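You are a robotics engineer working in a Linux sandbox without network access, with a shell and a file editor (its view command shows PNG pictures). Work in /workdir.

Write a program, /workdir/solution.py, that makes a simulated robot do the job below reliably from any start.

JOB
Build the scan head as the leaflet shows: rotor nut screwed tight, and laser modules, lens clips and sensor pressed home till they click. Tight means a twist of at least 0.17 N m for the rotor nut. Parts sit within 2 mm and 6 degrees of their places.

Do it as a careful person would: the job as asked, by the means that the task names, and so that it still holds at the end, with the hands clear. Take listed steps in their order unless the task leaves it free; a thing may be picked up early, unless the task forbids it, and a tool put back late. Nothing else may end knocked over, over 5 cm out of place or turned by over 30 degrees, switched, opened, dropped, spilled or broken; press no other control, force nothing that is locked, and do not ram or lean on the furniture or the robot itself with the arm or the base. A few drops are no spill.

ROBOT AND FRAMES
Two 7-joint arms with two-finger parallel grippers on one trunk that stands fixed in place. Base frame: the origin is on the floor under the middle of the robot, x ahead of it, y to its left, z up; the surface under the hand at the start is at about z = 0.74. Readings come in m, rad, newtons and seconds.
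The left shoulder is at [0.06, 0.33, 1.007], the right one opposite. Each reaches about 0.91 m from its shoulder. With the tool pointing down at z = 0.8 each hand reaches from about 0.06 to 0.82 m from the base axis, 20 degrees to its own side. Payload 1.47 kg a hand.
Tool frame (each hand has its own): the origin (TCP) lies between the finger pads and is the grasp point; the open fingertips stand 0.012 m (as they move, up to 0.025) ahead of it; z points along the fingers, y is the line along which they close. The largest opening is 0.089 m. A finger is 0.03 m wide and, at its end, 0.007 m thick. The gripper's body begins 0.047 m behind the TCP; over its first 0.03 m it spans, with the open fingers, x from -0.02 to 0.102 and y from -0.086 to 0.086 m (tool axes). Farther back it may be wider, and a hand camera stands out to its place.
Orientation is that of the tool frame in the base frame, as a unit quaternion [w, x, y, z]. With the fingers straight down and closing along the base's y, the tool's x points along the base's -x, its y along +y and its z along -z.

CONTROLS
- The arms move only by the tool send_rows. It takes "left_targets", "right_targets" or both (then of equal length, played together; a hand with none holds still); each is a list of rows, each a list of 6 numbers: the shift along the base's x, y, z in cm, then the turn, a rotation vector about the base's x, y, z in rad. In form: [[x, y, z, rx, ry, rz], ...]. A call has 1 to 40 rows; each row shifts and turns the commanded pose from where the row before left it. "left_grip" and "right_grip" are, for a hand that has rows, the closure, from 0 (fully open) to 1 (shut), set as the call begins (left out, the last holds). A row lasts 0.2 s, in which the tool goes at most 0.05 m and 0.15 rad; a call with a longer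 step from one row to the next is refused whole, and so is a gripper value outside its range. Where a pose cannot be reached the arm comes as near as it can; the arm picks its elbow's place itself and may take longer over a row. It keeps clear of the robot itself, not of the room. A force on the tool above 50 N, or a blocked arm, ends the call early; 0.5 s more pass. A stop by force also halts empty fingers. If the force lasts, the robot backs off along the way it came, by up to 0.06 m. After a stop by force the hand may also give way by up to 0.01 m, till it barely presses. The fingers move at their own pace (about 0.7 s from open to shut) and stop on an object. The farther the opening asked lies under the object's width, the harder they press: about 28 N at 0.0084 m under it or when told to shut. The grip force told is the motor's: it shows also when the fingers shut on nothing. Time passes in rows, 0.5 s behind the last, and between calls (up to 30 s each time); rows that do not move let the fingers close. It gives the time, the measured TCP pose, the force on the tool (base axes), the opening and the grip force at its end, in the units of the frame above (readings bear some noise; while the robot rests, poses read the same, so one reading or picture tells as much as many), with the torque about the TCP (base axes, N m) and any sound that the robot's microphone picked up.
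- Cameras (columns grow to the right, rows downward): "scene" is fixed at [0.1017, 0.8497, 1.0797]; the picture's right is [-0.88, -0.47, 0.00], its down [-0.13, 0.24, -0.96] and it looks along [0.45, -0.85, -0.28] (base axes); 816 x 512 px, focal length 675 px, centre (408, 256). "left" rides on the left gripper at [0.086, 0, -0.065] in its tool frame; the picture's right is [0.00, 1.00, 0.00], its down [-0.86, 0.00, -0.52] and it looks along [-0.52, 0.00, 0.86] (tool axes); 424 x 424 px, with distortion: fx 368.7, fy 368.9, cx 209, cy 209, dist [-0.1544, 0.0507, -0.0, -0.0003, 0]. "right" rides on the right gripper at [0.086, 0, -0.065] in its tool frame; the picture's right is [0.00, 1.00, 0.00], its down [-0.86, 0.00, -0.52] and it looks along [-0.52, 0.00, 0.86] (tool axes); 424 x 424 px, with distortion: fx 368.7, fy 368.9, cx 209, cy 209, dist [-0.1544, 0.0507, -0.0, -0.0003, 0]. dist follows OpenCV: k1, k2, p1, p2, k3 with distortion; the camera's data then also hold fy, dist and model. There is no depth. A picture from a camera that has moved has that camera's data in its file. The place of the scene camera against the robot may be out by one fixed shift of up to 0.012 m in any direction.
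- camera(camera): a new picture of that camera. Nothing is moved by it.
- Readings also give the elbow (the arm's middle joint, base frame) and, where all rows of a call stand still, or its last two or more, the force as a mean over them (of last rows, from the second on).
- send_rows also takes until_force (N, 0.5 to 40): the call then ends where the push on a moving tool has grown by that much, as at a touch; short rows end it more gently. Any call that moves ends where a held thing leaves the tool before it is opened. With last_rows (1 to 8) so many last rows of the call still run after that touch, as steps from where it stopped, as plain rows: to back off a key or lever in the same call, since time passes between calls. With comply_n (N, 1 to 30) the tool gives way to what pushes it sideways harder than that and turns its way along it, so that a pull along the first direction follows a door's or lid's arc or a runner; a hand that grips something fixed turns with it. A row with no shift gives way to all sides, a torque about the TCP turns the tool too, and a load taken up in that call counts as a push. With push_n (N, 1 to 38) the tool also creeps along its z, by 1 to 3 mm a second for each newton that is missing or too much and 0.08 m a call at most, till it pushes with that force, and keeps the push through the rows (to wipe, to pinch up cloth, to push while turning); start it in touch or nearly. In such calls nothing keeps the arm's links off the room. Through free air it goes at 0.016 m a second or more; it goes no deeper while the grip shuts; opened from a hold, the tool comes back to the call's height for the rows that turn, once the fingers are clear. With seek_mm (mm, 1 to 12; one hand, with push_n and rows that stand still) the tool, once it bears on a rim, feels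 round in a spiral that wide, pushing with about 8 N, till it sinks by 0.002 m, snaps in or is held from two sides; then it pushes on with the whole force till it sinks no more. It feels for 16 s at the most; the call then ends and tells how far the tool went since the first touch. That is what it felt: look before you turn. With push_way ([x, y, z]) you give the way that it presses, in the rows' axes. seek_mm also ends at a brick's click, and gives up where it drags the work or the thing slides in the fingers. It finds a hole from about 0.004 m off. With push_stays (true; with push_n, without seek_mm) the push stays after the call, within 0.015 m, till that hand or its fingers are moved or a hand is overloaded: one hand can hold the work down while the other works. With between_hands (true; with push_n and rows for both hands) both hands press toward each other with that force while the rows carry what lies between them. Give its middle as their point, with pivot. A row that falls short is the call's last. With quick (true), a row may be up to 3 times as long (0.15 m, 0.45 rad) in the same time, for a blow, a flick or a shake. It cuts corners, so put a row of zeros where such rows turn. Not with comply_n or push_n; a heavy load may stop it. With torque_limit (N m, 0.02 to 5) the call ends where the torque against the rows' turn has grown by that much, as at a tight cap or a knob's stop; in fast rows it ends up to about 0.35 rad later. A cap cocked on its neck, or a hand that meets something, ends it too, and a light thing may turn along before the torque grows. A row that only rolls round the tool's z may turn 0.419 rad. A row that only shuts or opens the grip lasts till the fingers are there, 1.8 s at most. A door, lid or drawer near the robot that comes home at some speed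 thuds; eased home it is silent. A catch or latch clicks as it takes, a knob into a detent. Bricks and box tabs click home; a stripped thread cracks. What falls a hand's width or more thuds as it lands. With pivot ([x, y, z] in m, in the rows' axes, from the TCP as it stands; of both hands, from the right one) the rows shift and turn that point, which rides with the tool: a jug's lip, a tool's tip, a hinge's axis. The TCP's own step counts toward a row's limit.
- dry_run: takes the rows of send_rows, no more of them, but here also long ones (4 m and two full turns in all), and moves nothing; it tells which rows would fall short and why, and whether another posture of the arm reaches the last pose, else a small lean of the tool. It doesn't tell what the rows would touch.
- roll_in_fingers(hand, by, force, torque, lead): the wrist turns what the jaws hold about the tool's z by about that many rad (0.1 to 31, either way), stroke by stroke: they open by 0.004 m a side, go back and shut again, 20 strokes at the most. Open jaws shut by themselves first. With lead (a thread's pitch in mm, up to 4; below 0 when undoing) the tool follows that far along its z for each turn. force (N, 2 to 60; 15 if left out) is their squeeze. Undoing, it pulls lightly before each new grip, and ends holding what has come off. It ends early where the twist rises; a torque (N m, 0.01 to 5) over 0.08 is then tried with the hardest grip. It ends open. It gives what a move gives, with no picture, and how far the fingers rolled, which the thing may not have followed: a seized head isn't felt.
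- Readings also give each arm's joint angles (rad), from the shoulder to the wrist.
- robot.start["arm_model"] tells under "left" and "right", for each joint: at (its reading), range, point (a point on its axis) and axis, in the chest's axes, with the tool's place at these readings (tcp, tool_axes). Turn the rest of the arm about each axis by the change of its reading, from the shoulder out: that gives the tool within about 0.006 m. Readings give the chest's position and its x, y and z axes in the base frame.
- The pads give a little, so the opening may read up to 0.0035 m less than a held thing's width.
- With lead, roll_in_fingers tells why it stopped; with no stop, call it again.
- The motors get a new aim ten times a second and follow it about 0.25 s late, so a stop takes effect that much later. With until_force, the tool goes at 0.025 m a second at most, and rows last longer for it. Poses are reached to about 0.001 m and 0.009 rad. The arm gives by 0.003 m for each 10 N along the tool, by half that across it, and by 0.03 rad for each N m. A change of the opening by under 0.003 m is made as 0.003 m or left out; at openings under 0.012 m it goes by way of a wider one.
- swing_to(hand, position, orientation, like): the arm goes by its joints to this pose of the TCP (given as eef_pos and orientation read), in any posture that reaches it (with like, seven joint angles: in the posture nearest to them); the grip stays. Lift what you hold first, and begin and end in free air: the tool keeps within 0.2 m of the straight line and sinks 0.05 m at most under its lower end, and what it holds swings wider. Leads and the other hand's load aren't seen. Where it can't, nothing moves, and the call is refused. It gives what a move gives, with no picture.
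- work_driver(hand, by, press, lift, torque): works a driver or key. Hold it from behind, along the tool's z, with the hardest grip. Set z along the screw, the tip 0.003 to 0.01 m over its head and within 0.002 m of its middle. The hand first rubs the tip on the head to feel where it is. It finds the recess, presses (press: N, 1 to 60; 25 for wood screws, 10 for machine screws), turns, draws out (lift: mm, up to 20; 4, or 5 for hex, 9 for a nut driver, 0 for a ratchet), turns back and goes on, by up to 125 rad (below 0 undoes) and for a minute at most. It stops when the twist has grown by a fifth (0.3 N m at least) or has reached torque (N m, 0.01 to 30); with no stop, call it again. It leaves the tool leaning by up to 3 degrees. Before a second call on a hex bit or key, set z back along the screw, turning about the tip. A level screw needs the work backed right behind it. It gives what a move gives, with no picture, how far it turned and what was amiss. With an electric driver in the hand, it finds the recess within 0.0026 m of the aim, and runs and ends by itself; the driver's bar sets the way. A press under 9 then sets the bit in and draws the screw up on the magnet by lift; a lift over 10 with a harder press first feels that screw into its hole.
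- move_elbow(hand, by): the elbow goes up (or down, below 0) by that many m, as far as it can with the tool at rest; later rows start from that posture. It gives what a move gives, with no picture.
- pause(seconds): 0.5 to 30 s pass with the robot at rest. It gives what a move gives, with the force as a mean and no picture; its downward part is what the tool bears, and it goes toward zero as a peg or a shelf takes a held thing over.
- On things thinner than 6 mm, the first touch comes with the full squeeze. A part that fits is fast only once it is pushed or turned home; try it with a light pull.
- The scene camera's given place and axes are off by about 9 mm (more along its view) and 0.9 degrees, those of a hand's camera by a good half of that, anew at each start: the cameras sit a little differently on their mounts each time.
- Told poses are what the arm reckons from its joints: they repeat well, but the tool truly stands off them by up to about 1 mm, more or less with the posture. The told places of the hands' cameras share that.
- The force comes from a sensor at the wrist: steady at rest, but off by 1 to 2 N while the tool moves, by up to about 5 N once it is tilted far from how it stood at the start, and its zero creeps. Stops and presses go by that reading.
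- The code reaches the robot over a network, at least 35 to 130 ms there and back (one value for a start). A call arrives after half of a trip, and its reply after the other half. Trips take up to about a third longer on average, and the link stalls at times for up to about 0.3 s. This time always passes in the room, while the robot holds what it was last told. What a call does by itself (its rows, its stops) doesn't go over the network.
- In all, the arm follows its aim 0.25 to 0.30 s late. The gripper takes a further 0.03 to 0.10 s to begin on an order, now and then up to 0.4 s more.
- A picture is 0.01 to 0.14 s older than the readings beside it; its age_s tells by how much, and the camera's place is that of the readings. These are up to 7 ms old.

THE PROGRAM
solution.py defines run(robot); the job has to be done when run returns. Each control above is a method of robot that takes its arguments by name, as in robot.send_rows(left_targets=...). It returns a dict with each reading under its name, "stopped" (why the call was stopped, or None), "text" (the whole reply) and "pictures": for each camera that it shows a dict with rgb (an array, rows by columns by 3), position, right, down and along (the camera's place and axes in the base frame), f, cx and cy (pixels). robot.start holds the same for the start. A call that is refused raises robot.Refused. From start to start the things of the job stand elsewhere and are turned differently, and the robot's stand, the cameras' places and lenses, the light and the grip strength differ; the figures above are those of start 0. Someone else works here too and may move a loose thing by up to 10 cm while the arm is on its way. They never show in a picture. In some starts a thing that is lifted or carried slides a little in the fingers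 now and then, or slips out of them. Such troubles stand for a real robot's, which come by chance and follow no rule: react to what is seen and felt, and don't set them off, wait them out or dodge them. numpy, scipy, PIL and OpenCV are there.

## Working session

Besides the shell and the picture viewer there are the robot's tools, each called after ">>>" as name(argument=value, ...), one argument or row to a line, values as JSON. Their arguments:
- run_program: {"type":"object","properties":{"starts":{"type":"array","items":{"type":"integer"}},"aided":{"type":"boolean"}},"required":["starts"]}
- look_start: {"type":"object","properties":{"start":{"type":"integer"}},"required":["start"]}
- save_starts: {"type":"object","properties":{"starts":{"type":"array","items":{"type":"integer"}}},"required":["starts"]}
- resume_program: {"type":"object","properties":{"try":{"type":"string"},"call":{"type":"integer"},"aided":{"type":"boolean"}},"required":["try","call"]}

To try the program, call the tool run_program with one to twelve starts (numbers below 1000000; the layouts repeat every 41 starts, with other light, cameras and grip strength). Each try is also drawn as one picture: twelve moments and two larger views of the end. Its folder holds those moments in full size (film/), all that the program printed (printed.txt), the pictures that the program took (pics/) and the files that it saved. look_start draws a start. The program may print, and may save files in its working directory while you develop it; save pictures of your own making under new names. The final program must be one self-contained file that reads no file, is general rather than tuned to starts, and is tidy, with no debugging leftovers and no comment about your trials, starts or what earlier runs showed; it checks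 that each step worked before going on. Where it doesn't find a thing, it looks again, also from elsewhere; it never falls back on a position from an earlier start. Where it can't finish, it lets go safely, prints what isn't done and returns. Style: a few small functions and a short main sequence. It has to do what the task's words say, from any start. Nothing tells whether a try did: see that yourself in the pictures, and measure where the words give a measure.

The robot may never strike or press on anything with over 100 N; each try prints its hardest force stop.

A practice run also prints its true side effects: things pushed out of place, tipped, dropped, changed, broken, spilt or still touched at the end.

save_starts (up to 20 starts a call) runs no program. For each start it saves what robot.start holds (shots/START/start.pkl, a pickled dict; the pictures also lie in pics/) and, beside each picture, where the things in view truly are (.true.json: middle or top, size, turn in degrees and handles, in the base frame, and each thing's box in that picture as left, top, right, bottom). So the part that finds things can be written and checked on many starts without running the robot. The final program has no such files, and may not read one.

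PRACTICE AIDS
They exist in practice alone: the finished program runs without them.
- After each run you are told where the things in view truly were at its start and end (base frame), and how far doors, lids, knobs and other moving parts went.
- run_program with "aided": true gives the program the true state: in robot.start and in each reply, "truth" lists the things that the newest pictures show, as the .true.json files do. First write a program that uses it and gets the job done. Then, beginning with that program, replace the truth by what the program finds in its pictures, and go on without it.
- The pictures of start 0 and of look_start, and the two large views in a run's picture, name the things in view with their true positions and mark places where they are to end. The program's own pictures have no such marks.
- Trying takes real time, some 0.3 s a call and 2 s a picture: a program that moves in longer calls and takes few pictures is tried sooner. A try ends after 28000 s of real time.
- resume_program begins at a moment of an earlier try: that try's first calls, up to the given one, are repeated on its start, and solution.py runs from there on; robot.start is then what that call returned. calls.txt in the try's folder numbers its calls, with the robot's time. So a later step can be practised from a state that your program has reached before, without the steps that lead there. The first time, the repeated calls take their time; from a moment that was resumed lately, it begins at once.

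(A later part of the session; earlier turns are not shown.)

```bash
cd /workdir/dev; cat src/z_main.py; cat wrap.py; cat lib.py; cat build.sh env.sh
```

```text
# ---------------------------------------------------------------- the job

def next_part(arms, bench, turn):
    """The part to move next, freshly seen: one that has fallen on something, or else one that is due."""
    if bench.jolted and not any(part.perched for part in bench.parts):
        review(arms, bench, [part for part in bench.jolted if part.place is not None])
        bench.jolted = []
    kind = bench.due()[0]
    if bench.surplus(kind) < 0:
        search(arms, bench, kind)
    if bench.surplus(kind) < 0:
        raise Lost(f"a {kind.name} was not found")
    parts = [part for part in bench.parts if part.perched] or sorted(
        bench.loose(kind), key=lambda part: norm(part.middle - bench.plate[:3, 3]) - part.T[2, :3] @ (0, 0.5, 1))
    part = inspect(arms, bench, parts[turn % len(parts)])
    return part if part and (part.perched or part.kind is kind) else None


def carry_out(bench, step):
    pick(step.arm, bench, step.part, step.hold)
    bring_in(step.arm, bench)
    if step.place is None:
        set_down(step.arm, bench, step.goal)
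    else:
        put_in(step.arm, bench, step.goal, step.place)


def making_room(arms, bench, part):
    """Takes away the parts that hem another in and aren't fast, till there is a way out for it; returns that."""
    around = sorted(bench.near(part.middle, part.kind.radius + 0.04), key=lambda p: norm(p.middle - part.middle))
    for other in around[1:]:
        if other in bench.loose():
            other = inspect(arms, bench, other)
        movable = other in bench.parts and (other.place is None or other.kind in UNFASTENED)
        if movable and not way_out(arms, bench, part):
            step = way_out(arms, bench, other)
            if step:
                carry_out(bench, step)
    return part in bench.parts and way_out(arms, bench, part)


def advance(arms, bench, turn):
    """Makes one move: a part goes into its place, or onto the bench for a better hold."""
    part = next_part(arms, bench, turn)
    if not part:
        return
    step = None if part.perched else next_step(arms, bench, part)
    step = step or way_out(arms, bench, part) or making_room(arms, bench, part)
    if not step:
        for arm in arms:
            arm.barred.clear()
        raise Trouble(f"there is no way to take a {part.kind.name}")
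    carry_out(bench, step)


def install(arms, bench):
    """Gets one more part into its place, trying again where a move goes wrong."""
    due, setbacks = len(bench.due()), 0
    for _ in range(30):
        try:
            advance(arms, bench, setbacks // 2)
        except Trouble:
            setbacks += 1
            for arm in arms:
                if arm.load:
                    recover(arm, bench)
        if len(bench.due()) < due:
            for arm in arms:
                arm.barred.clear()
            return
    raise Lost(f"a {bench.due()[0].name} could not be put in")


def assemble(arms, bench):
    while bench.due():
        install(arms, bench)


def withdraw(arms, bench):
    """Takes the hands clear of the work, the right one to where its camera shows all of it."""
    for arm in arms:
        with suppress(Trouble):
            park(arm, bench)
    look_at(arms[1:], bench, bench.plate[:3, 3], 0.36)


def run(robot):
    arms = left, right = Arm(robot, "left"), Arm(robot, "right")
    left.other, right.other, bench = right, left, None
    try:
        bench = Bench(first_sight(arms))
        survey(arms, bench)
        assemble(arms, bench)
        review(arms, bench, [part for part in bench.parts if part.kind in UNFASTENED])
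        assemble(arms, bench)  # any that were knocked out of place
    except (Lost, Trouble) as reason:
        print(f"Stopped: {reason}. Not put in:", ", ".join(kind.name for kind in (bench.due() if bench else KINDS)))
    if bench:
        withdraw(arms, bench)


# ================================================================ DEV ONLY
import pickle as _pk, time as _tm, traceback as _tb, os as _os
np.set_printoptions(precision=2, suppress=True, linewidth=200)
_LOG = open('log.txt', 'w');  _T0 = _tm.time(); _C0 = _tm.process_time()
class _Ev:
    f = open('events.pkl', 'wb')
    def append(s, e): _pk.dump(e, s.f); s.f.flush()
_EV = _Ev()
class _S: n = 0; depth = 0; bench = None; arms = None; clock = 0; truth = None; pic = None
def log(*a): print(' ' * _S.depth, *a, file=_LOG, flush=True)
def _mm(A, B):
    o = offset(A, B); return np.r_[o[:3] * 1e3, np.degrees(o[3:])]
class _Proxy:
    def __init__(s, r): s.r = r; s.start = r.start; s.Refused = r.Refused
    def __getattr__(s, name):
        def call(**k):
            try: r = getattr(s.r, name)(**k)
            except s.r.Refused as e:
                _S.n += 1; _EV.append(dict(n=_S.n, call='refused')); log(f'#{_S.n} {name} REFUSED {e}', {a: np.round(b, 3).tolist() if a != 'hand' else b for a, b in k.items()}, 'from', [a.reading('joint angles') for a in _S.arms or () if a.side == k.get('hand')]); raise
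            _S.n += 1; side = k.get('hand') or k.get('camera') or ('left' if 'left_targets' in k else 'right')
            if name == 'camera':
                _S.pic = _S.n; _EV.append(dict(n=_S.n, call=name, side=side, pic=dict(r['pictures'][side]), truth=r.get('truth'), arm=[dict(width=a.width, correction=a.correction) for a in _S.arms or () if a.side == side]))
                if r.get('truth') is not None: _S.truth = r['truth']
                return r
            if name == 'dry_run': return r
            _S.clock = r.get('clock', _S.clock)
            _EV.append(dict(n=_S.n, call=name, side=side, args=k, reply={a: b for a, b in r.items() if a not in ('pictures',)}))
            extra = {a: b for a, b in k.items() if not a.endswith('targets') and a not in ('hand', 'position', 'orientation', 'like')}
            tail = [l for l in r['text'].split('\n') if l.strip() and not l.startswith(('left_', 'right_', 'clock', 'chest', 'truth', 'stopped', 'left joints', 'right joints'))]
            extra = {a: round(b, 2) if isinstance(b, float) else b for a, b in extra.items()}
            if name != 'swing_to' and (extra or tail) or r['stopped']:
                log(f"#{_S.n} {name[:4]} {side[0]} {len(k.get(side + '_targets', []))} {extra or ''} t={_S.clock:.0f} p={np.array(r[side + '_eef_pos']) * 1e3} F={np.array(r[side + '_contact_force'])} M={np.array(r[side + '_wrist_torque'])} w={r[side + '_width'] * 1e3:.1f}",
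                    f"STOP {r['stopped'].split(': ', 1)[-1].split('; the commanded')[0]}" if r['stopped'] else '', ' | '.join(tail)[:500])
            return r
        return call
def _trace(name, after=None):
    f = globals()[name]
    def g(*a, **k):
        what = [x.kind.name if isinstance(x, Part) else x.name if isinstance(x, Kind) else x.side if isinstance(x, Arm) else None for x in a]
        log(f'> {name} {[w for w in what if w]} n={_S.n} real={_tm.time() - _T0:.0f} cpu={_tm.process_time() - _C0:.0f}'); _S.depth += 1
        try:
            r = f(*a, **k)
            if after: after(r, *a, **k)
            return r
        except Trouble as e:
            log('TROUBLE', name, e); raise
        finally: _S.depth -= 1
    globals()[name] = g
_fit = fit
def fit(model, T, views, others, *a, **k):
    r = _fit(model, T, views, others, *a, **k)
    import sys
    caller = sys._getframe(1).f_code.co_name
    if caller not in ('<listcomp>', 'fallen_poses', 'guesses', 'notice', '<genexpr>', 'weighed'):
        kind = next((K for K in KINDS if K.model is model), None); true = ''
        if kind and _S.truth:
            c = apply(T, kind.middle); t = min(_S.truth, key=lambda t: norm(c - t['centre']))
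            if norm(c - t['centre']) < 0.03: true = f"truth-prior={(t['centre'] - c) * 1e3} tilt={t['tilt']} yaw={t['yaw']}"
        log(f'fit[{caller}] pic#{_S.pic} share={r.share:.2f}/{r.expected} moved={_mm(r.T, T)} {true}')
        names = {id(K.model): K.name for K in KINDS}; names[id(BASE_PLATE)] = 'plate'
        _EV.append(dict(n=_S.n, call='fit', caller=caller, pic=_S.pic, pics=[v.dev_pic for v in views], model=names[id(model)], T0=T, T=r.T, doubt=r.doubt, share=r.share, cam=views[-1].T, told=views[-1].told,
                        width=views[-1].dev_width, others=[(names[id(m)], P) for m, P in others], args=a))
    return r
_vi = View.__init__
def _vinit(s, picture, width, correction, side): _vi(s, picture, width, correction, side); s.dev_width = width; s.dev_pic = _S.pic
View.__init__ = _vinit
def _state():
    b = _S.bench
    return dict(n=_S.n, plate=b.plate, leaflets=b.leaflets, parts=[{**vars(p), 'kind': KINDS.index(p.kind)} for p in b.parts], start=_S.start,
                arms=[dict(correction=a.correction, parked=a.parked, aim=a.aim, reply={k: v for k, v in a.reply.items() if k != 'pictures'}) for a in _S.arms])
_STATES = {}
def _keep(*a, **k):
    _STATES[_S.n] = _state(); log('state kept at call', _S.n)
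def _restore(robot, path, n):
    st = _pk.load(open(path, 'rb'))[n]; robot.start = st['start']; _S.start = st['start']; _S.n = n
    arms = Arm(robot, 'left'), Arm(robot, 'right'); arms[0].other, arms[1].other = arms[1], arms[0]
    for a, d in zip(arms, st['arms']): vars(a).update(d)
    b = Bench(st['plate']); b.leaflets = st['leaflets']
    for d in st['parts']:
        p = Part(KINDS[d['kind']], d['T']); vars(p).update({k: v for k, v in d.items() if k not in ('kind', 'evidence')}); b.parts.append(p)
    _S.arms, _S.bench = arms, b
    return arms, b
_survey = survey
def survey(arms, bench):
    _S.arms, _S.bench = arms, bench; _survey(arms, bench); log('found', [len(bench.loose(k)) for k in KINDS]); _keep()
def _step(r, arms, bench, part):
    if not r: return log('step None')
    lean = lambda T: round(np.degrees(np.arccos(-(T @ r.hold.G)[2, 2].clip(-1))))
    log('step', r and (r.arm.side, 'lean', lean(part.T), lean(r.goal), 'w', float(r.hold.width), 'place', r.place, round(float(r.hold.cost), 2), f'at {part.middle * 1e3} up {part.T[2, :3]} to {r.goal[:3, 3] * 1e3}'))
for _n in ('inspect', 'pick', 'put_in', 'set_down', 'search', 'screw', 'review', 'making_room', 'recover', 'bring_in'):
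    if _n in globals(): _trace(_n)
_trace('install', _keep); _trace('next_step', _step); _trace('way_out', _step)
def _hunted(r, arms, bench, kind, spot, reach):
    t = r and _S.truth and min(_S.truth, key=lambda t: norm(r.middle - t['centre']))
    log('HUNT', kind.name, reach, r and (r.middle * 1e3, r.T[2, :3], r.perched), t and ((r.middle - t['centre']) * 1e3, t['tilt']))
_trace('hunt', _hunted)
_fp = fallen_poses
def fallen_poses(*a):
    r = _fp(*a); log(f'fallen views={len(a[0])} ev={r[0].evidence:.1f} {r[1].evidence:.1f} share={r[0].share:.2f}'); return r
_sr = sits_right
def sits_right(*a):
    r = _sr(*a)
    if not r: log('NOTRIGHT', a[0].kind.name, len(a[1]))
    return r
_line_up = line_up
def line_up(arm, bench, place):
    r = _line_up(arm, bench, place); c = apply(arm.tool @ arm.load.T, arm.load.part.kind.middle)
    t = _S.truth and min(_S.truth, key=lambda t: norm(c - t['centre']))
    if t and norm(c - t['centre']) < 0.02: log('SLIDE', arm.load.part.kind.name, 'tool frame', (t['centre'] - c) @ arm.tool[:3, :3] * 1e3, 'tilt', t['tilt'])
    return r
_lose = Bench.lose
def _dlose(s, part): log('LOSE', part.kind.name, part.middle * 1e3); _lose(s, part)
Bench.lose = _dlose
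_run = run
def run(robot):
    robot = _Proxy(robot); _S.start = {k: v for k, v in robot.start.items() if k not in ('pictures', 'truth')}
    try:
        globals().get('experiment', _run)(robot)
    except Exception:
        log(_tb.format_exc()[-700:]); print(_tb.format_exc()[-100:])
    finally:
        log(f'END n={_S.n} t={_S.clock} real={_tm.time() - _T0:.0f} cpu={_tm.process_time() - _C0:.0f}')
        if _S.bench: print('seated', [sum(p.kind is k and p.place is not None for p in _S.bench.parts) for k in KINDS], 'real', round(_tm.time() - _T0))
        _pk.dump(_STATES, open('states.pkl', 'wb'))
import glob,pickle,time,sys,os
exec(''.join(open(f).read() for f in sorted(glob.glob('/workdir/dev/src/[a-y]_*.py'))))
from mont import mont
np.set_printoptions(precision=2,suppress=True,linewidth=180)
def load(s):
    return pickle.load(open(glob.glob(f'/workdir/runs/00[78]_start{s}/shots.pkl')[0],'rb'))
def draw(v,scene,z=2,win=None,colour=(0,255,255)):
    im=cv2.resize(np.clip(v.rgb,0,255).astype('u1'),None,fx=z,fy=z,interpolation=cv2.INTER_CUBIC)
    for i,(m,T) in enumerate(scene):
        P=apply(T,v.edges(m,T,scene[:i]+scene[i+1:])[0])
        for u in (v.project(P)+0.5)*z-0.5: cv2.circle(im,tuple(np.round(u*16).astype(int)),10,colour,-1,cv2.LINE_AA,4)
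    if win is not None:
        c=v.project(np.array(win[0])); r=win[1]; im=cv2.getRectSubPix(im,(2*r*z,2*r*z),tuple(map(float,np.round(c*z))))
    return im
def crop(v,model,T,others=(),r=0.034,px=260,dots=True):
    c=v.project(apply(T,model.corners.mean(0))); rp=r*v.f/norm(T[:3,3]-v.eye); z=px/2/rp
    M=np.array([[z,0,px/2-z*c[0]],[0,z,px/2-z*c[1]]]); im=cv2.warpAffine(np.clip(v.rgb,0,255).astype('u1'),M,(px,px),flags=cv2.INTER_CUBIC)
    if dots:
        E=v.edges(model,T,list(others)); _,d,cl=v.match(T,E,2)
        for u,ok in zip(v.project(apply(T,E[0]))@M[:,:2].T+M[:,2],cl*(abs(d)<1)): cv2.circle(im,tuple(np.round(u*16).astype(int).tolist()),18,(0,255,0) if ok>0.6 else (255,255,255) if ok>0.2 else (0,80,255),-1,cv2.LINE_AA,4)
    return im
MODELS={K.name:K.model for K in KINDS}; MODELS['plate']=BASE_PLATE; KIND={K.name:K for K in KINDS}
def events(run):
    d=glob.glob(f'/workdir/runs/{run:03d}_*' if isinstance(run,int) else f'/workdir/runs/{run}')[0]; f=open(d+'/events.pkl','rb'); E=[]
    try:
        while True: E.append(pickle.load(f))
    except (EOFError,pickle.UnpicklingError): pass
    return E[0] if isinstance(E[0],list) else E
def view_of(E,f):
    p=next(e for e in E if e['call']=='camera' and e['n']==f['pic'])['pic']
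    v=View(p,f['width'],inv(f["told"])@f["cam"],None); return v,[(MODELS[n],T) for n,T in f['others']]
def mm(A,B):
    o=offset(A,B); return np.r_[o[:3]*1e3,np.degrees(o[3:])]
def pic_view(E,n):
    e=next(e for e in E if e['call']=='camera' and e['n']==n); a=e['arm'][0]
    return View(e['pic'],a['width'],a["correction"],e["side"]), e['truth']
def truth_of(tr,name): return [t for t in tr if name in t['name']]
def state(run,n=None):
    class R: pass
    S=pickle.load(open(f'/workdir/runs/{run}/states.pkl','rb')); st=S[n or max(S)]; r=R(); r.start=st['start']
    arms=Arm(r,'left'),Arm(r,'right'); arms[0].other,arms[1].other=arms[1],arms[0]
    b=Bench(st['plate']); b.leaflets=st['leaflets']
    b.parts=[Part(KINDS[d['kind']],d['T'],d.get('place'),d.get('perched',False)) for d in st['parts']]
    return arms,b
def topview(b,win=(0.25,0.9,-0.5,0.55),z=1.4):
    r=b.relief(); im=cv2.applyColorMap((np.clip((r.maps[0]-BENCH_Z)/0.06,0,1)**0.6*255).astype('u1'),cv2.COLORMAP_VIRIDIS)[...,::-1]
    (u0,v0),(u1,v1)=r.cells(np.array([win[::2],win[1::2]])); im=np.ascontiguousarray(im[v0:v1,u0:u1].transpose(1,0,2)[::-1,::-1]); return cv2.resize(im,None,fx=z,fy=z,interpolation=cv2.INTER_NEAREST)
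#!/bin/bash
# build.sh            -> clean solution;  build.sh dev [exp.py] -> with logging
cd /workdir/dev
if [ "$1" = dev ]; then cat src/*.py wrap.py $2 > ../solution.py; else cat src/*.py > ../solution.py; fi
python -m py_compile ../solution.py && wc -l ../solution.py
```

```bash
cd /workdir/runs; ls | tail -20; tail -40 030_start67/log.txt | cut -c1-260; cat 030_start67/printed.txt
```

```text
027_start51
027_start52
027_start82
028_start123
028_start53
028_start54
028_start55
028_start56
028_start57
028_start58
028_start59
029_start53
030_start60
030_start61
030_start62
030_start63
030_start64
030_start65
030_start66
030_start67
   #631 send r 1 {'right_grip': 0.68} t=1449 p=[ 737.7 -161.7  846.4] F=[-0.3 -0.8  0.9] M=[ 0.11 -0.02  0.03] w=27.6  
   #634 send r 2 {'until_force': 8} t=1456 p=[ 722.9 -141.7  806.5] F=[-0.7 -0.8  0.8] M=[ 0.15 -0.05  0.1 ] w=27.6  
   fit[pick] pic#635 share=0.88/81 moved=[-0.32  0.13 -0.47  0.11  0.01  0.09] 
   #636 send r 2 {'until_force': 5} t=1459 p=[ 722.6 -141.5  771.2] F=[-0.7 -0.8  1. ] M=[ 0.15 -0.04  0.1 ] w=27.6  
   #637 send r 1 {'right_grip': 1.0} t=1460 p=[ 722.5 -141.6  771.1] F=[-0.7 -0.9  0.9] M=[ 0.17 -0.04  0.1 ] w=17.9  
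  > bring_in ['right'] n=637 real=1332 cpu=247
  > set_down ['right'] n=637 real=1332 cpu=247
   #641 send r 3 {'until_force': 8} t=1470 p=[ 710.7 -159.   798.1] F=[-0.4 -1.   0.8] M=[-0.08  0.02  0.01] w=17.9  
   #642 send r 10 {'until_force': 3} t=1473 p=[ 710.8 -158.9  769.8] F=[ 0.  -0.9  1.5] M=[-0.07  0.02  0.01] w=17.9 STOP the force on the tool changed by as much as was asked 
   #643 send r 1 {'right_grip': 0.68} t=1474 p=[ 710.8 -158.9  769.7] F=[-0.3 -1.   0.8] M=[-0.05  0.02  0.01] w=28.1  
  > inspect ['sensor'] n=644 real=1338 cpu=247
  > next_step ['sensor'] n=648 real=1349 cpu=250
   step ('right', 'lean', 0, 0, 'w', 0.018, 'place', 0, 0.04, 'at [ 714.22 -136.69  754.81] up [0. 0. 1.] to [ 467.04 -162.52  753.65]')
  > pick ['right', 'sensor'] n=648 real=1349 cpu=250
   #649 send r 1 {'right_grip': 0.68} t=1484 p=[ 702.2 -136.7  852.4] F=[-0.3 -0.9  1. ] M=[ 0.12 -0.03  0.04] w=28.1  
   fit[pick] pic#651 share=0.86/66 moved=[ 0.41  0.41 -0.06  0.03  0.02  1.28] 
   #652 send r 2 {'until_force': 5} t=1489 p=[ 714.9 -136.4  780.1] F=[-0.4 -1.3  1.1] M=[ 0.18 -0.04  0.04] w=28.1  
   #653 send r 1 {'right_grip': 1.0} t=1490 p=[ 714.7 -136.4  779.9] F=[-0.3 -1.   1.4] M=[ 0.14 -0.04  0.05] w=17.9  
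  > bring_in ['right'] n=653 real=1353 cpu=250
  > put_in ['right'] n=653 real=1353 cpu=250
   #657 send r 2 {'until_force': 8} t=1497 p=[ 466.7 -163.   809.4] F=[-0.4 -1.   1. ] M=[ 0.14 -0.04  0.05] w=17.9  
   fit[plate_seen] pic#658 share=0.95/185 moved=[ 0.45 -0.14 -0.34 -0.01  0.15 -0.05] 
   #659 send r 7 {'until_force': 4} t=1499 p=[ 467.7 -162.6  798.8] F=[-0.4 -0.9  1.9] M=[ 0.13 -0.06  0.05] w=17.9 STOP the force on the tool changed by as much as was asked 
   #660 send r 1 {'push_n': 18, 'seek_mm': 3} t=1509 p=[ 467.7 -163.4  793.8] F=[0.3 0.3 1.4] M=[0.02 0.06 0.05] w=17.9 STOP it sank and bears again, or is held from two sides the right tool went since the first touch: [-0.0006, -0.001, -0.0013] | heard: snap
   #661 send r 1 {'right_grip': 0.68} t=1510 p=[ 467.6 -163.5  793.7] F=[-0.5 -0.8  1.1] M=[ 0.1  -0.05  0.04] w=28.1  
  state kept at call 662
 > review [] n=662 real=1367 cpu=251
  fit[plate_seen] pic#674 share=0.98/3051 moved=[ 1.14  0.18 -0.15 -0.05 -0.05  0.26] 
  fit[sits_right] pic#674 share=0.94/306 moved=[ 0.47  0.71  0.16  0.94 -1.1  -0.04] truth-prior=[0.2  0.87 0.27] tilt=0 yaw=-45.0
  fit[sits_right] pic#674 share=0.89/143 moved=[ 0.06  0.68 -0.06  0.77  0.21  0.35] truth-prior=[ 0.34 -0.28  0.28] tilt=0 yaw=-90.0
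  fit[sits_right] pic#674 share=0.94/87 moved=[-0.24  0.13 -0.48  0.9   0.33  1.36] truth-prior=[ 0.61 -0.28  0.31] tilt=0 yaw=90.0
  fit[sits_right] pic#674 share=0.87/182 moved=[ 0.16  0.11  0.09 -0.37  0.27  0.41] truth-prior=[ 0.2  -0.28  0.26] tilt=0 yaw=-90.0
  fit[sits_right] pic#674 share=0.91/171 moved=[-0.39  0.67 -0.18  1.24  0.42  0.31] truth-prior=[ 0.47 -0.28  0.3 ] tilt=0 yaw=90.0
  fit[sits_right] pic#674 share=0.95/289 moved=[ 0.25  1.03  0.2   1.84 -1.44 -0.11] truth-prior=[ 0.34 -0.13  0.29] tilt=0 yaw=-45.0
  fit[sits_right] pic#674 share=0.98/190 moved=[ 0.11 -0.11  0.07  0.05 -0.59 -0.36] truth-prior=[ 0.61 -0.13  0.32] tilt=0 yaw=-45.0
  fit[sits_right] pic#674 share=0.98/245 moved=[-0.43  0.31  0.2   0.39 -0.43  0.  ] truth-prior=[ 0.47 -0.13  0.3 ] tilt=0 yaw=-45.0
  fit[sits_right] pic#674 share=0.00/0 moved=[0. 0. 0. 0. 0. 0.] 
  fit[sits_right] pic#674 share=0.00/63 moved=[ 0.01 -0.    0.    0.    0.02  0.  ] 
  NOTRIGHT collimator lens 4
 END n=679 t=1542.8 real=1384 cpu=254
seated [4, 4, 4, 1, 1, 1, 1, 2, 1] real 1384
```

```bash
cd /workdir/runs; grep -h "TROUBLE put_in" 02[6-9]*/log.txt 030*/log.txt | sed 's/^ *//' | cut -c1-80 | sort | uniq -c | sort -rn; grep -n -A7 "put_in \['left', 'clamp\|put_in \['right', 'clamp" 030_start63/log.txt | head; grep -n "clamp ring" 030_start63/log.txt | head -60 | cut -c1-200
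```

```text
      8 TROUBLE put_in a clamp ring did not go in
      6 TROUBLE put_in a move was stopped: stopped (left hand): the held thing left the 
      5 TROUBLE put_in a lens clip did not go in
      3 TROUBLE put_in a long scan lens did not go in
      2 TROUBLE put_in a move was stopped: stopped in row 2 (left hand): the held thing 
      2 TROUBLE put_in a beam mirror did not go in
      1 TROUBLE put_in the rotor nut did not get tight
      1 TROUBLE put_in a rotor nut did not go in
487:  > inspect ['clamp ring'] n=572 real=1414 cpu=367
488:  > next_step ['clamp ring'] n=574 real=1422 cpu=370
490:  > pick ['right', 'clamp ring'] n=574 real=1425 cpu=373
500:   SLIDE clamp ring tool frame [-0.43 -0.17 -0.8 ] tilt 0
503:   TROUBLE put_in a clamp ring did not go in
510:  > inspect ['clamp ring'] n=596 real=1447 cpu=374
511:  > next_step ['clamp ring'] n=598 real=1456 cpu=379
513:  > pick ['right', 'clamp ring'] n=598 real=1457 cpu=379
523:   SLIDE clamp ring tool frame [-1.52 -0.26 -0.63] tilt 0
526:   TROUBLE put_in a clamp ring did not go in
534:  > inspect ['clamp ring'] n=620 real=1476 cpu=381
535:  > next_step ['clamp ring'] n=622 real=1480 cpu=383
537:  > pick ['right', 'clamp ring'] n=622 real=1481 cpu=383
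547:   SLIDE clamp ring tool frame [-1.23 -0.92 -0.85] tilt 0
550:   TROUBLE put_in a clamp ring did not go in
558:  > inspect ['clamp ring'] n=644 real=1502 cpu=384
559:  > next_step ['clamp ring'] n=646 real=1506 cpu=387
561:  > pick ['right', 'clamp ring'] n=646 real=1507 cpu=387
571:   SLIDE clamp ring tool frame [-1.37 -0.05 -0.06] tilt 0
574:   TROUBLE put_in a clamp ring did not go in
582:  > inspect ['clamp ring'] n=668 real=1528 cpu=389
583:  > next_step ['clamp ring'] n=670 real=1535 cpu=392
585:  > pick ['right', 'clamp ring'] n=670 real=1536 cpu=392
595:   SLIDE clamp ring tool frame [-0.87 -0.25 -0.36] tilt 0
598:   TROUBLE put_in a clamp ring did not go in
605:  > inspect ['clamp ring'] n=691 real=1556 cpu=393
606:  > next_step ['clamp ring'] n=693 real=1560 cpu=395
608:  > pick ['right', 'clamp ring'] n=693 real=1560 cpu=396
618:   SLIDE clamp ring tool frame [-0.78  0.01 -0.03] tilt 0
```

```bash
cd /workdir/runs; sed -n '490,509p;519,527p;543,551p;614,630p' 030_start63/log.txt | cut -c1-300
```

```text
  > pick ['right', 'clamp ring'] n=574 real=1425 cpu=373
   #575 send r 1 {'right_grip': 0.59} t=1226 p=[ 655.9 -198.6  841.3] F=[-0.4 -0.1  1.2] M=[ 0.03 -0.06 -0.02] w=36.3  
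   #578 send r 1 {'until_force': 8} t=1232 p=[ 652.5 -185.9  801.5] F=[-0.5 -0.3  1.2] M=[ 0.07 -0.08 -0.02] w=36.3  
   fit[pick] pic#579 share=0.71/71 moved=[ 0.45 -0.59 -0.13  0.07  0.   -1.17] truth-prior=[-0.17 -1.37  0.36] tilt=0 yaw=-81.0
   #580 send r 2 {'until_force': 5} t=1234 p=[ 652.3 -186.2  766.3] F=[-0.2  0.   1.2] M=[ 0.02 -0.04 -0.02] w=36.3  
   #581 send r 1 {'right_grip': 1.0} t=1235 p=[ 652.3 -186.2  766.4] F=[-0.4 -0.3  1.4] M=[ 0.06 -0.05 -0.02] w=25.7  
  > bring_in ['right'] n=581 real=1430 cpu=373
  > put_in ['right'] n=581 real=1430 cpu=373
   #585 send r 1 {'until_force': 8} t=1245 p=[ 562.5 -224.1  835.1] F=[-0.3  0.   1. ] M=[ 0.01 -0.05 -0.02] w=25.7  
   fit[plate_seen] pic#586 share=0.92/283 moved=[ 0.11  0.35  0.39 -0.08  0.13 -0.09] 
   SLIDE clamp ring tool frame [-0.43 -0.17 -0.8 ] tilt 0
   #587 send r 14 {'until_force': 4} t=1247 p=[ 562.4 -224.2  825.9] F=[-0.7  0.1  1. ] M=[ 0.   -0.11 -0.02] w=25.7 STOP the force on the tool changed by as much as was asked 
   #588 send r 1 {'push_n': 8, 'seek_mm': 3} t=1255 p=[ 563.  -224.2  818.8] F=[-1.  -0.5  2.8] M=[ 0.09 -0.14 -0.02] w=24.8 STOP it sank and bears again, or is held from two sides the right tool went since the first touch: [-0.0001, -0.0001, -0.0063]
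   TROUBLE put_in a clamp ring did not go in
  > recover ['right'] n=588 real=1441 cpu=373
   #589 send r 1 {'right_grip': 1.0} t=1256 p=[ 563.1 -224.2  818.9] F=[-0.7 -0.5  2. ] M=[ 0.05 -0.15 -0.01] w=24.8  
   > set_down ['right'] n=589 real=1441 cpu=373
    #593 send r 2 {'until_force': 8} t=1266 p=[ 528.9 -351.   796.4] F=[0.  0.  1.4] M=[ 0.01  0.   -0.03] w=24.8  
    #594 send r 10 {'until_force': 3} t=1269 p=[ 529.3 -351.2  769. ] F=[-0.2  0.1  1.7] M=[ 0.   -0.06 -0.02] w=24.8 STOP the force on the tool changed by as much as was asked 
    #595 send r 1 {'right_grip': 0.59} t=1270 p=[ 529.3 -351.2  768.9] F=[-0.2  0.2  1.1] M=[ 0.   -0.02 -0.02] w=36.0  
  > bring_in ['right'] n=604 real=1461 cpu=380
  > put_in ['right'] n=604 real=1461 cpu=380
   #608 send r 1 {'until_force': 8} t=1294 p=[ 562.8 -224.5  835.5] F=[-0.3 -0.3  1.4] M=[ 0.08 -0.04 -0.02] w=26.1  
   fit[plate_seen] pic#609 share=0.93/277 moved=[-0.    0.47  0.01 -0.06  0.13 -0.06] 
   SLIDE clamp ring tool frame [-1.52 -0.26 -0.63] tilt 0
   #610 send r 14 {'until_force': 4} t=1295 p=[ 562.4 -223.7  826.5] F=[-0.2 -0.3  1.4] M=[ 0.03 -0.03 -0.02] w=26.1 STOP the force on the tool changed by as much as was asked 
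   #611 send r 1 {'push_n': 8, 'seek_mm': 3} t=1298 p=[ 562.  -224.5  819.9] F=[-0.3 -0.6  1.9] M=[ 0.1  -0.09 -0.01] w=25.7 STOP it sank and bears again, or is held from two sides the right tool went since the first touch: [-0.0006, -0.0008, -0.0056]
   TROUBLE put_in a clamp ring did not go in
  > recover ['right'] n=611 real=1468 cpu=380
  > bring_in ['right'] n=628 real=1483 cpu=383
  > put_in ['right'] n=628 real=1484 cpu=383
   #632 send r 1 {'until_force': 8} t=1336 p=[ 562.4 -223.9  834.9] F=[-0.3 -0.3  1.8] M=[ 0.07 -0.05 -0.02] w=25.7  
   fit[plate_seen] pic#633 share=0.90/291 moved=[-0.14  0.38  0.41 -0.05  0.21 -0.05] 
   SLIDE clamp ring tool frame [-1.23 -0.92 -0.85] tilt 0
   #634 send r 14 {'until_force': 4} t=1338 p=[ 562.7 -224.   826.3] F=[-0.3  0.   1.9] M=[ 0.02 -0.03 -0.01] w=25.7 STOP the force on the tool changed by as much as was asked 
   #635 send r 1 {'push_n': 8, 'seek_mm': 3} t=1343 p=[ 562.3 -224.6  820.1] F=[-0.2  0.1  2.7] M=[ 0.02 -0.09 -0.01] w=24.8 STOP it sank and bears again, or is held from two sides the right tool went since the first touch: [-0.0013, -0.0009, -0.0059]
   TROUBLE put_in a clamp ring did not go in
  > recover ['right'] n=635 real=1492 cpu=384
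  > bring_in ['right'] n=699 real=1563 cpu=396
  > put_in ['right'] n=699 real=1564 cpu=396
   #703 send r 1 {'until_force': 8} t=1470 p=[ 562.7 -224.2  834.6] F=[-0.2 -0.4  1.3] M=[ 0.08 -0.04 -0.02] w=24.8  
   fit[plate_seen] pic#704 share=0.92/279 moved=[-0.17  0.11  0.23 -0.07  0.16 -0.07] 
   SLIDE clamp ring tool frame [-0.78  0.01 -0.03] tilt 0
   #705 send r 14 {'until_force': 4} t=1472 p=[ 562.7 -224.5  825.2] F=[-0.9 -0.4  1.2] M=[ 0.05 -0.1  -0.02] w=24.8 STOP the force on the tool changed by as much as was asked 
   #706 send r 1 {'push_n': 8, 'seek_mm': 3} t=1476 p=[ 561.2 -224.9  805.8] F=[-1.  -0.4  1.9] M=[ 0.07 -0.12 -0.02] w=24.8 STOP it sank and bears again, or is held from two sides the right tool went since the first touch: [-0.0014, -0.0004, -0.0193]
   #707 send r 1 {'right_grip': 0.59} t=1477 p=[ 561.3 -224.9  805.8] F=[-0.7 -0.5  1.1] M=[ 0.09 -0.13 -0.02] w=36.0  
   fit[sits_right] pic#709 share=0.78/74 moved=[ 0.84  0.51  0.31 -0.95 -0.02 -0.34] truth-prior=[-0.17 -0.83  0.84] tilt=0 yaw=-6.0
  state kept at call 709
 > install [] n=709 real=1575 cpu=397
  > inspect ['rotor nut'] n=709 real=1575 cpu=397
  > next_step ['rotor nut'] n=711 real=1588 cpu=406
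   step ('right', 'lean', 0, 0, 'w', 0.0234, 'place', 0, 0.12, 'at [ 651.96 -504.63  747.69] up [-0. -0.  1.] to [ 562.39 -224.24  787.12]')
  > pick ['right', 'rotor nut'] n=711 real=1590 cpu=407
   #712 send r 1 {'right_grip': 0.62} t=1491 p=[ 641.5 -511.4  845.1] F=[-0.6 -0.5  1.1] M=[ 0.08 -0.09 -0.03] w=32.7  
   #714 send r 1 {'until_force': 8} t=1494 p=[ 651.9 -505.   802.7] F=[-0.6 -0.1  1.2] M=[ 0.01 -0.09 -0.02] w=32.7  
```

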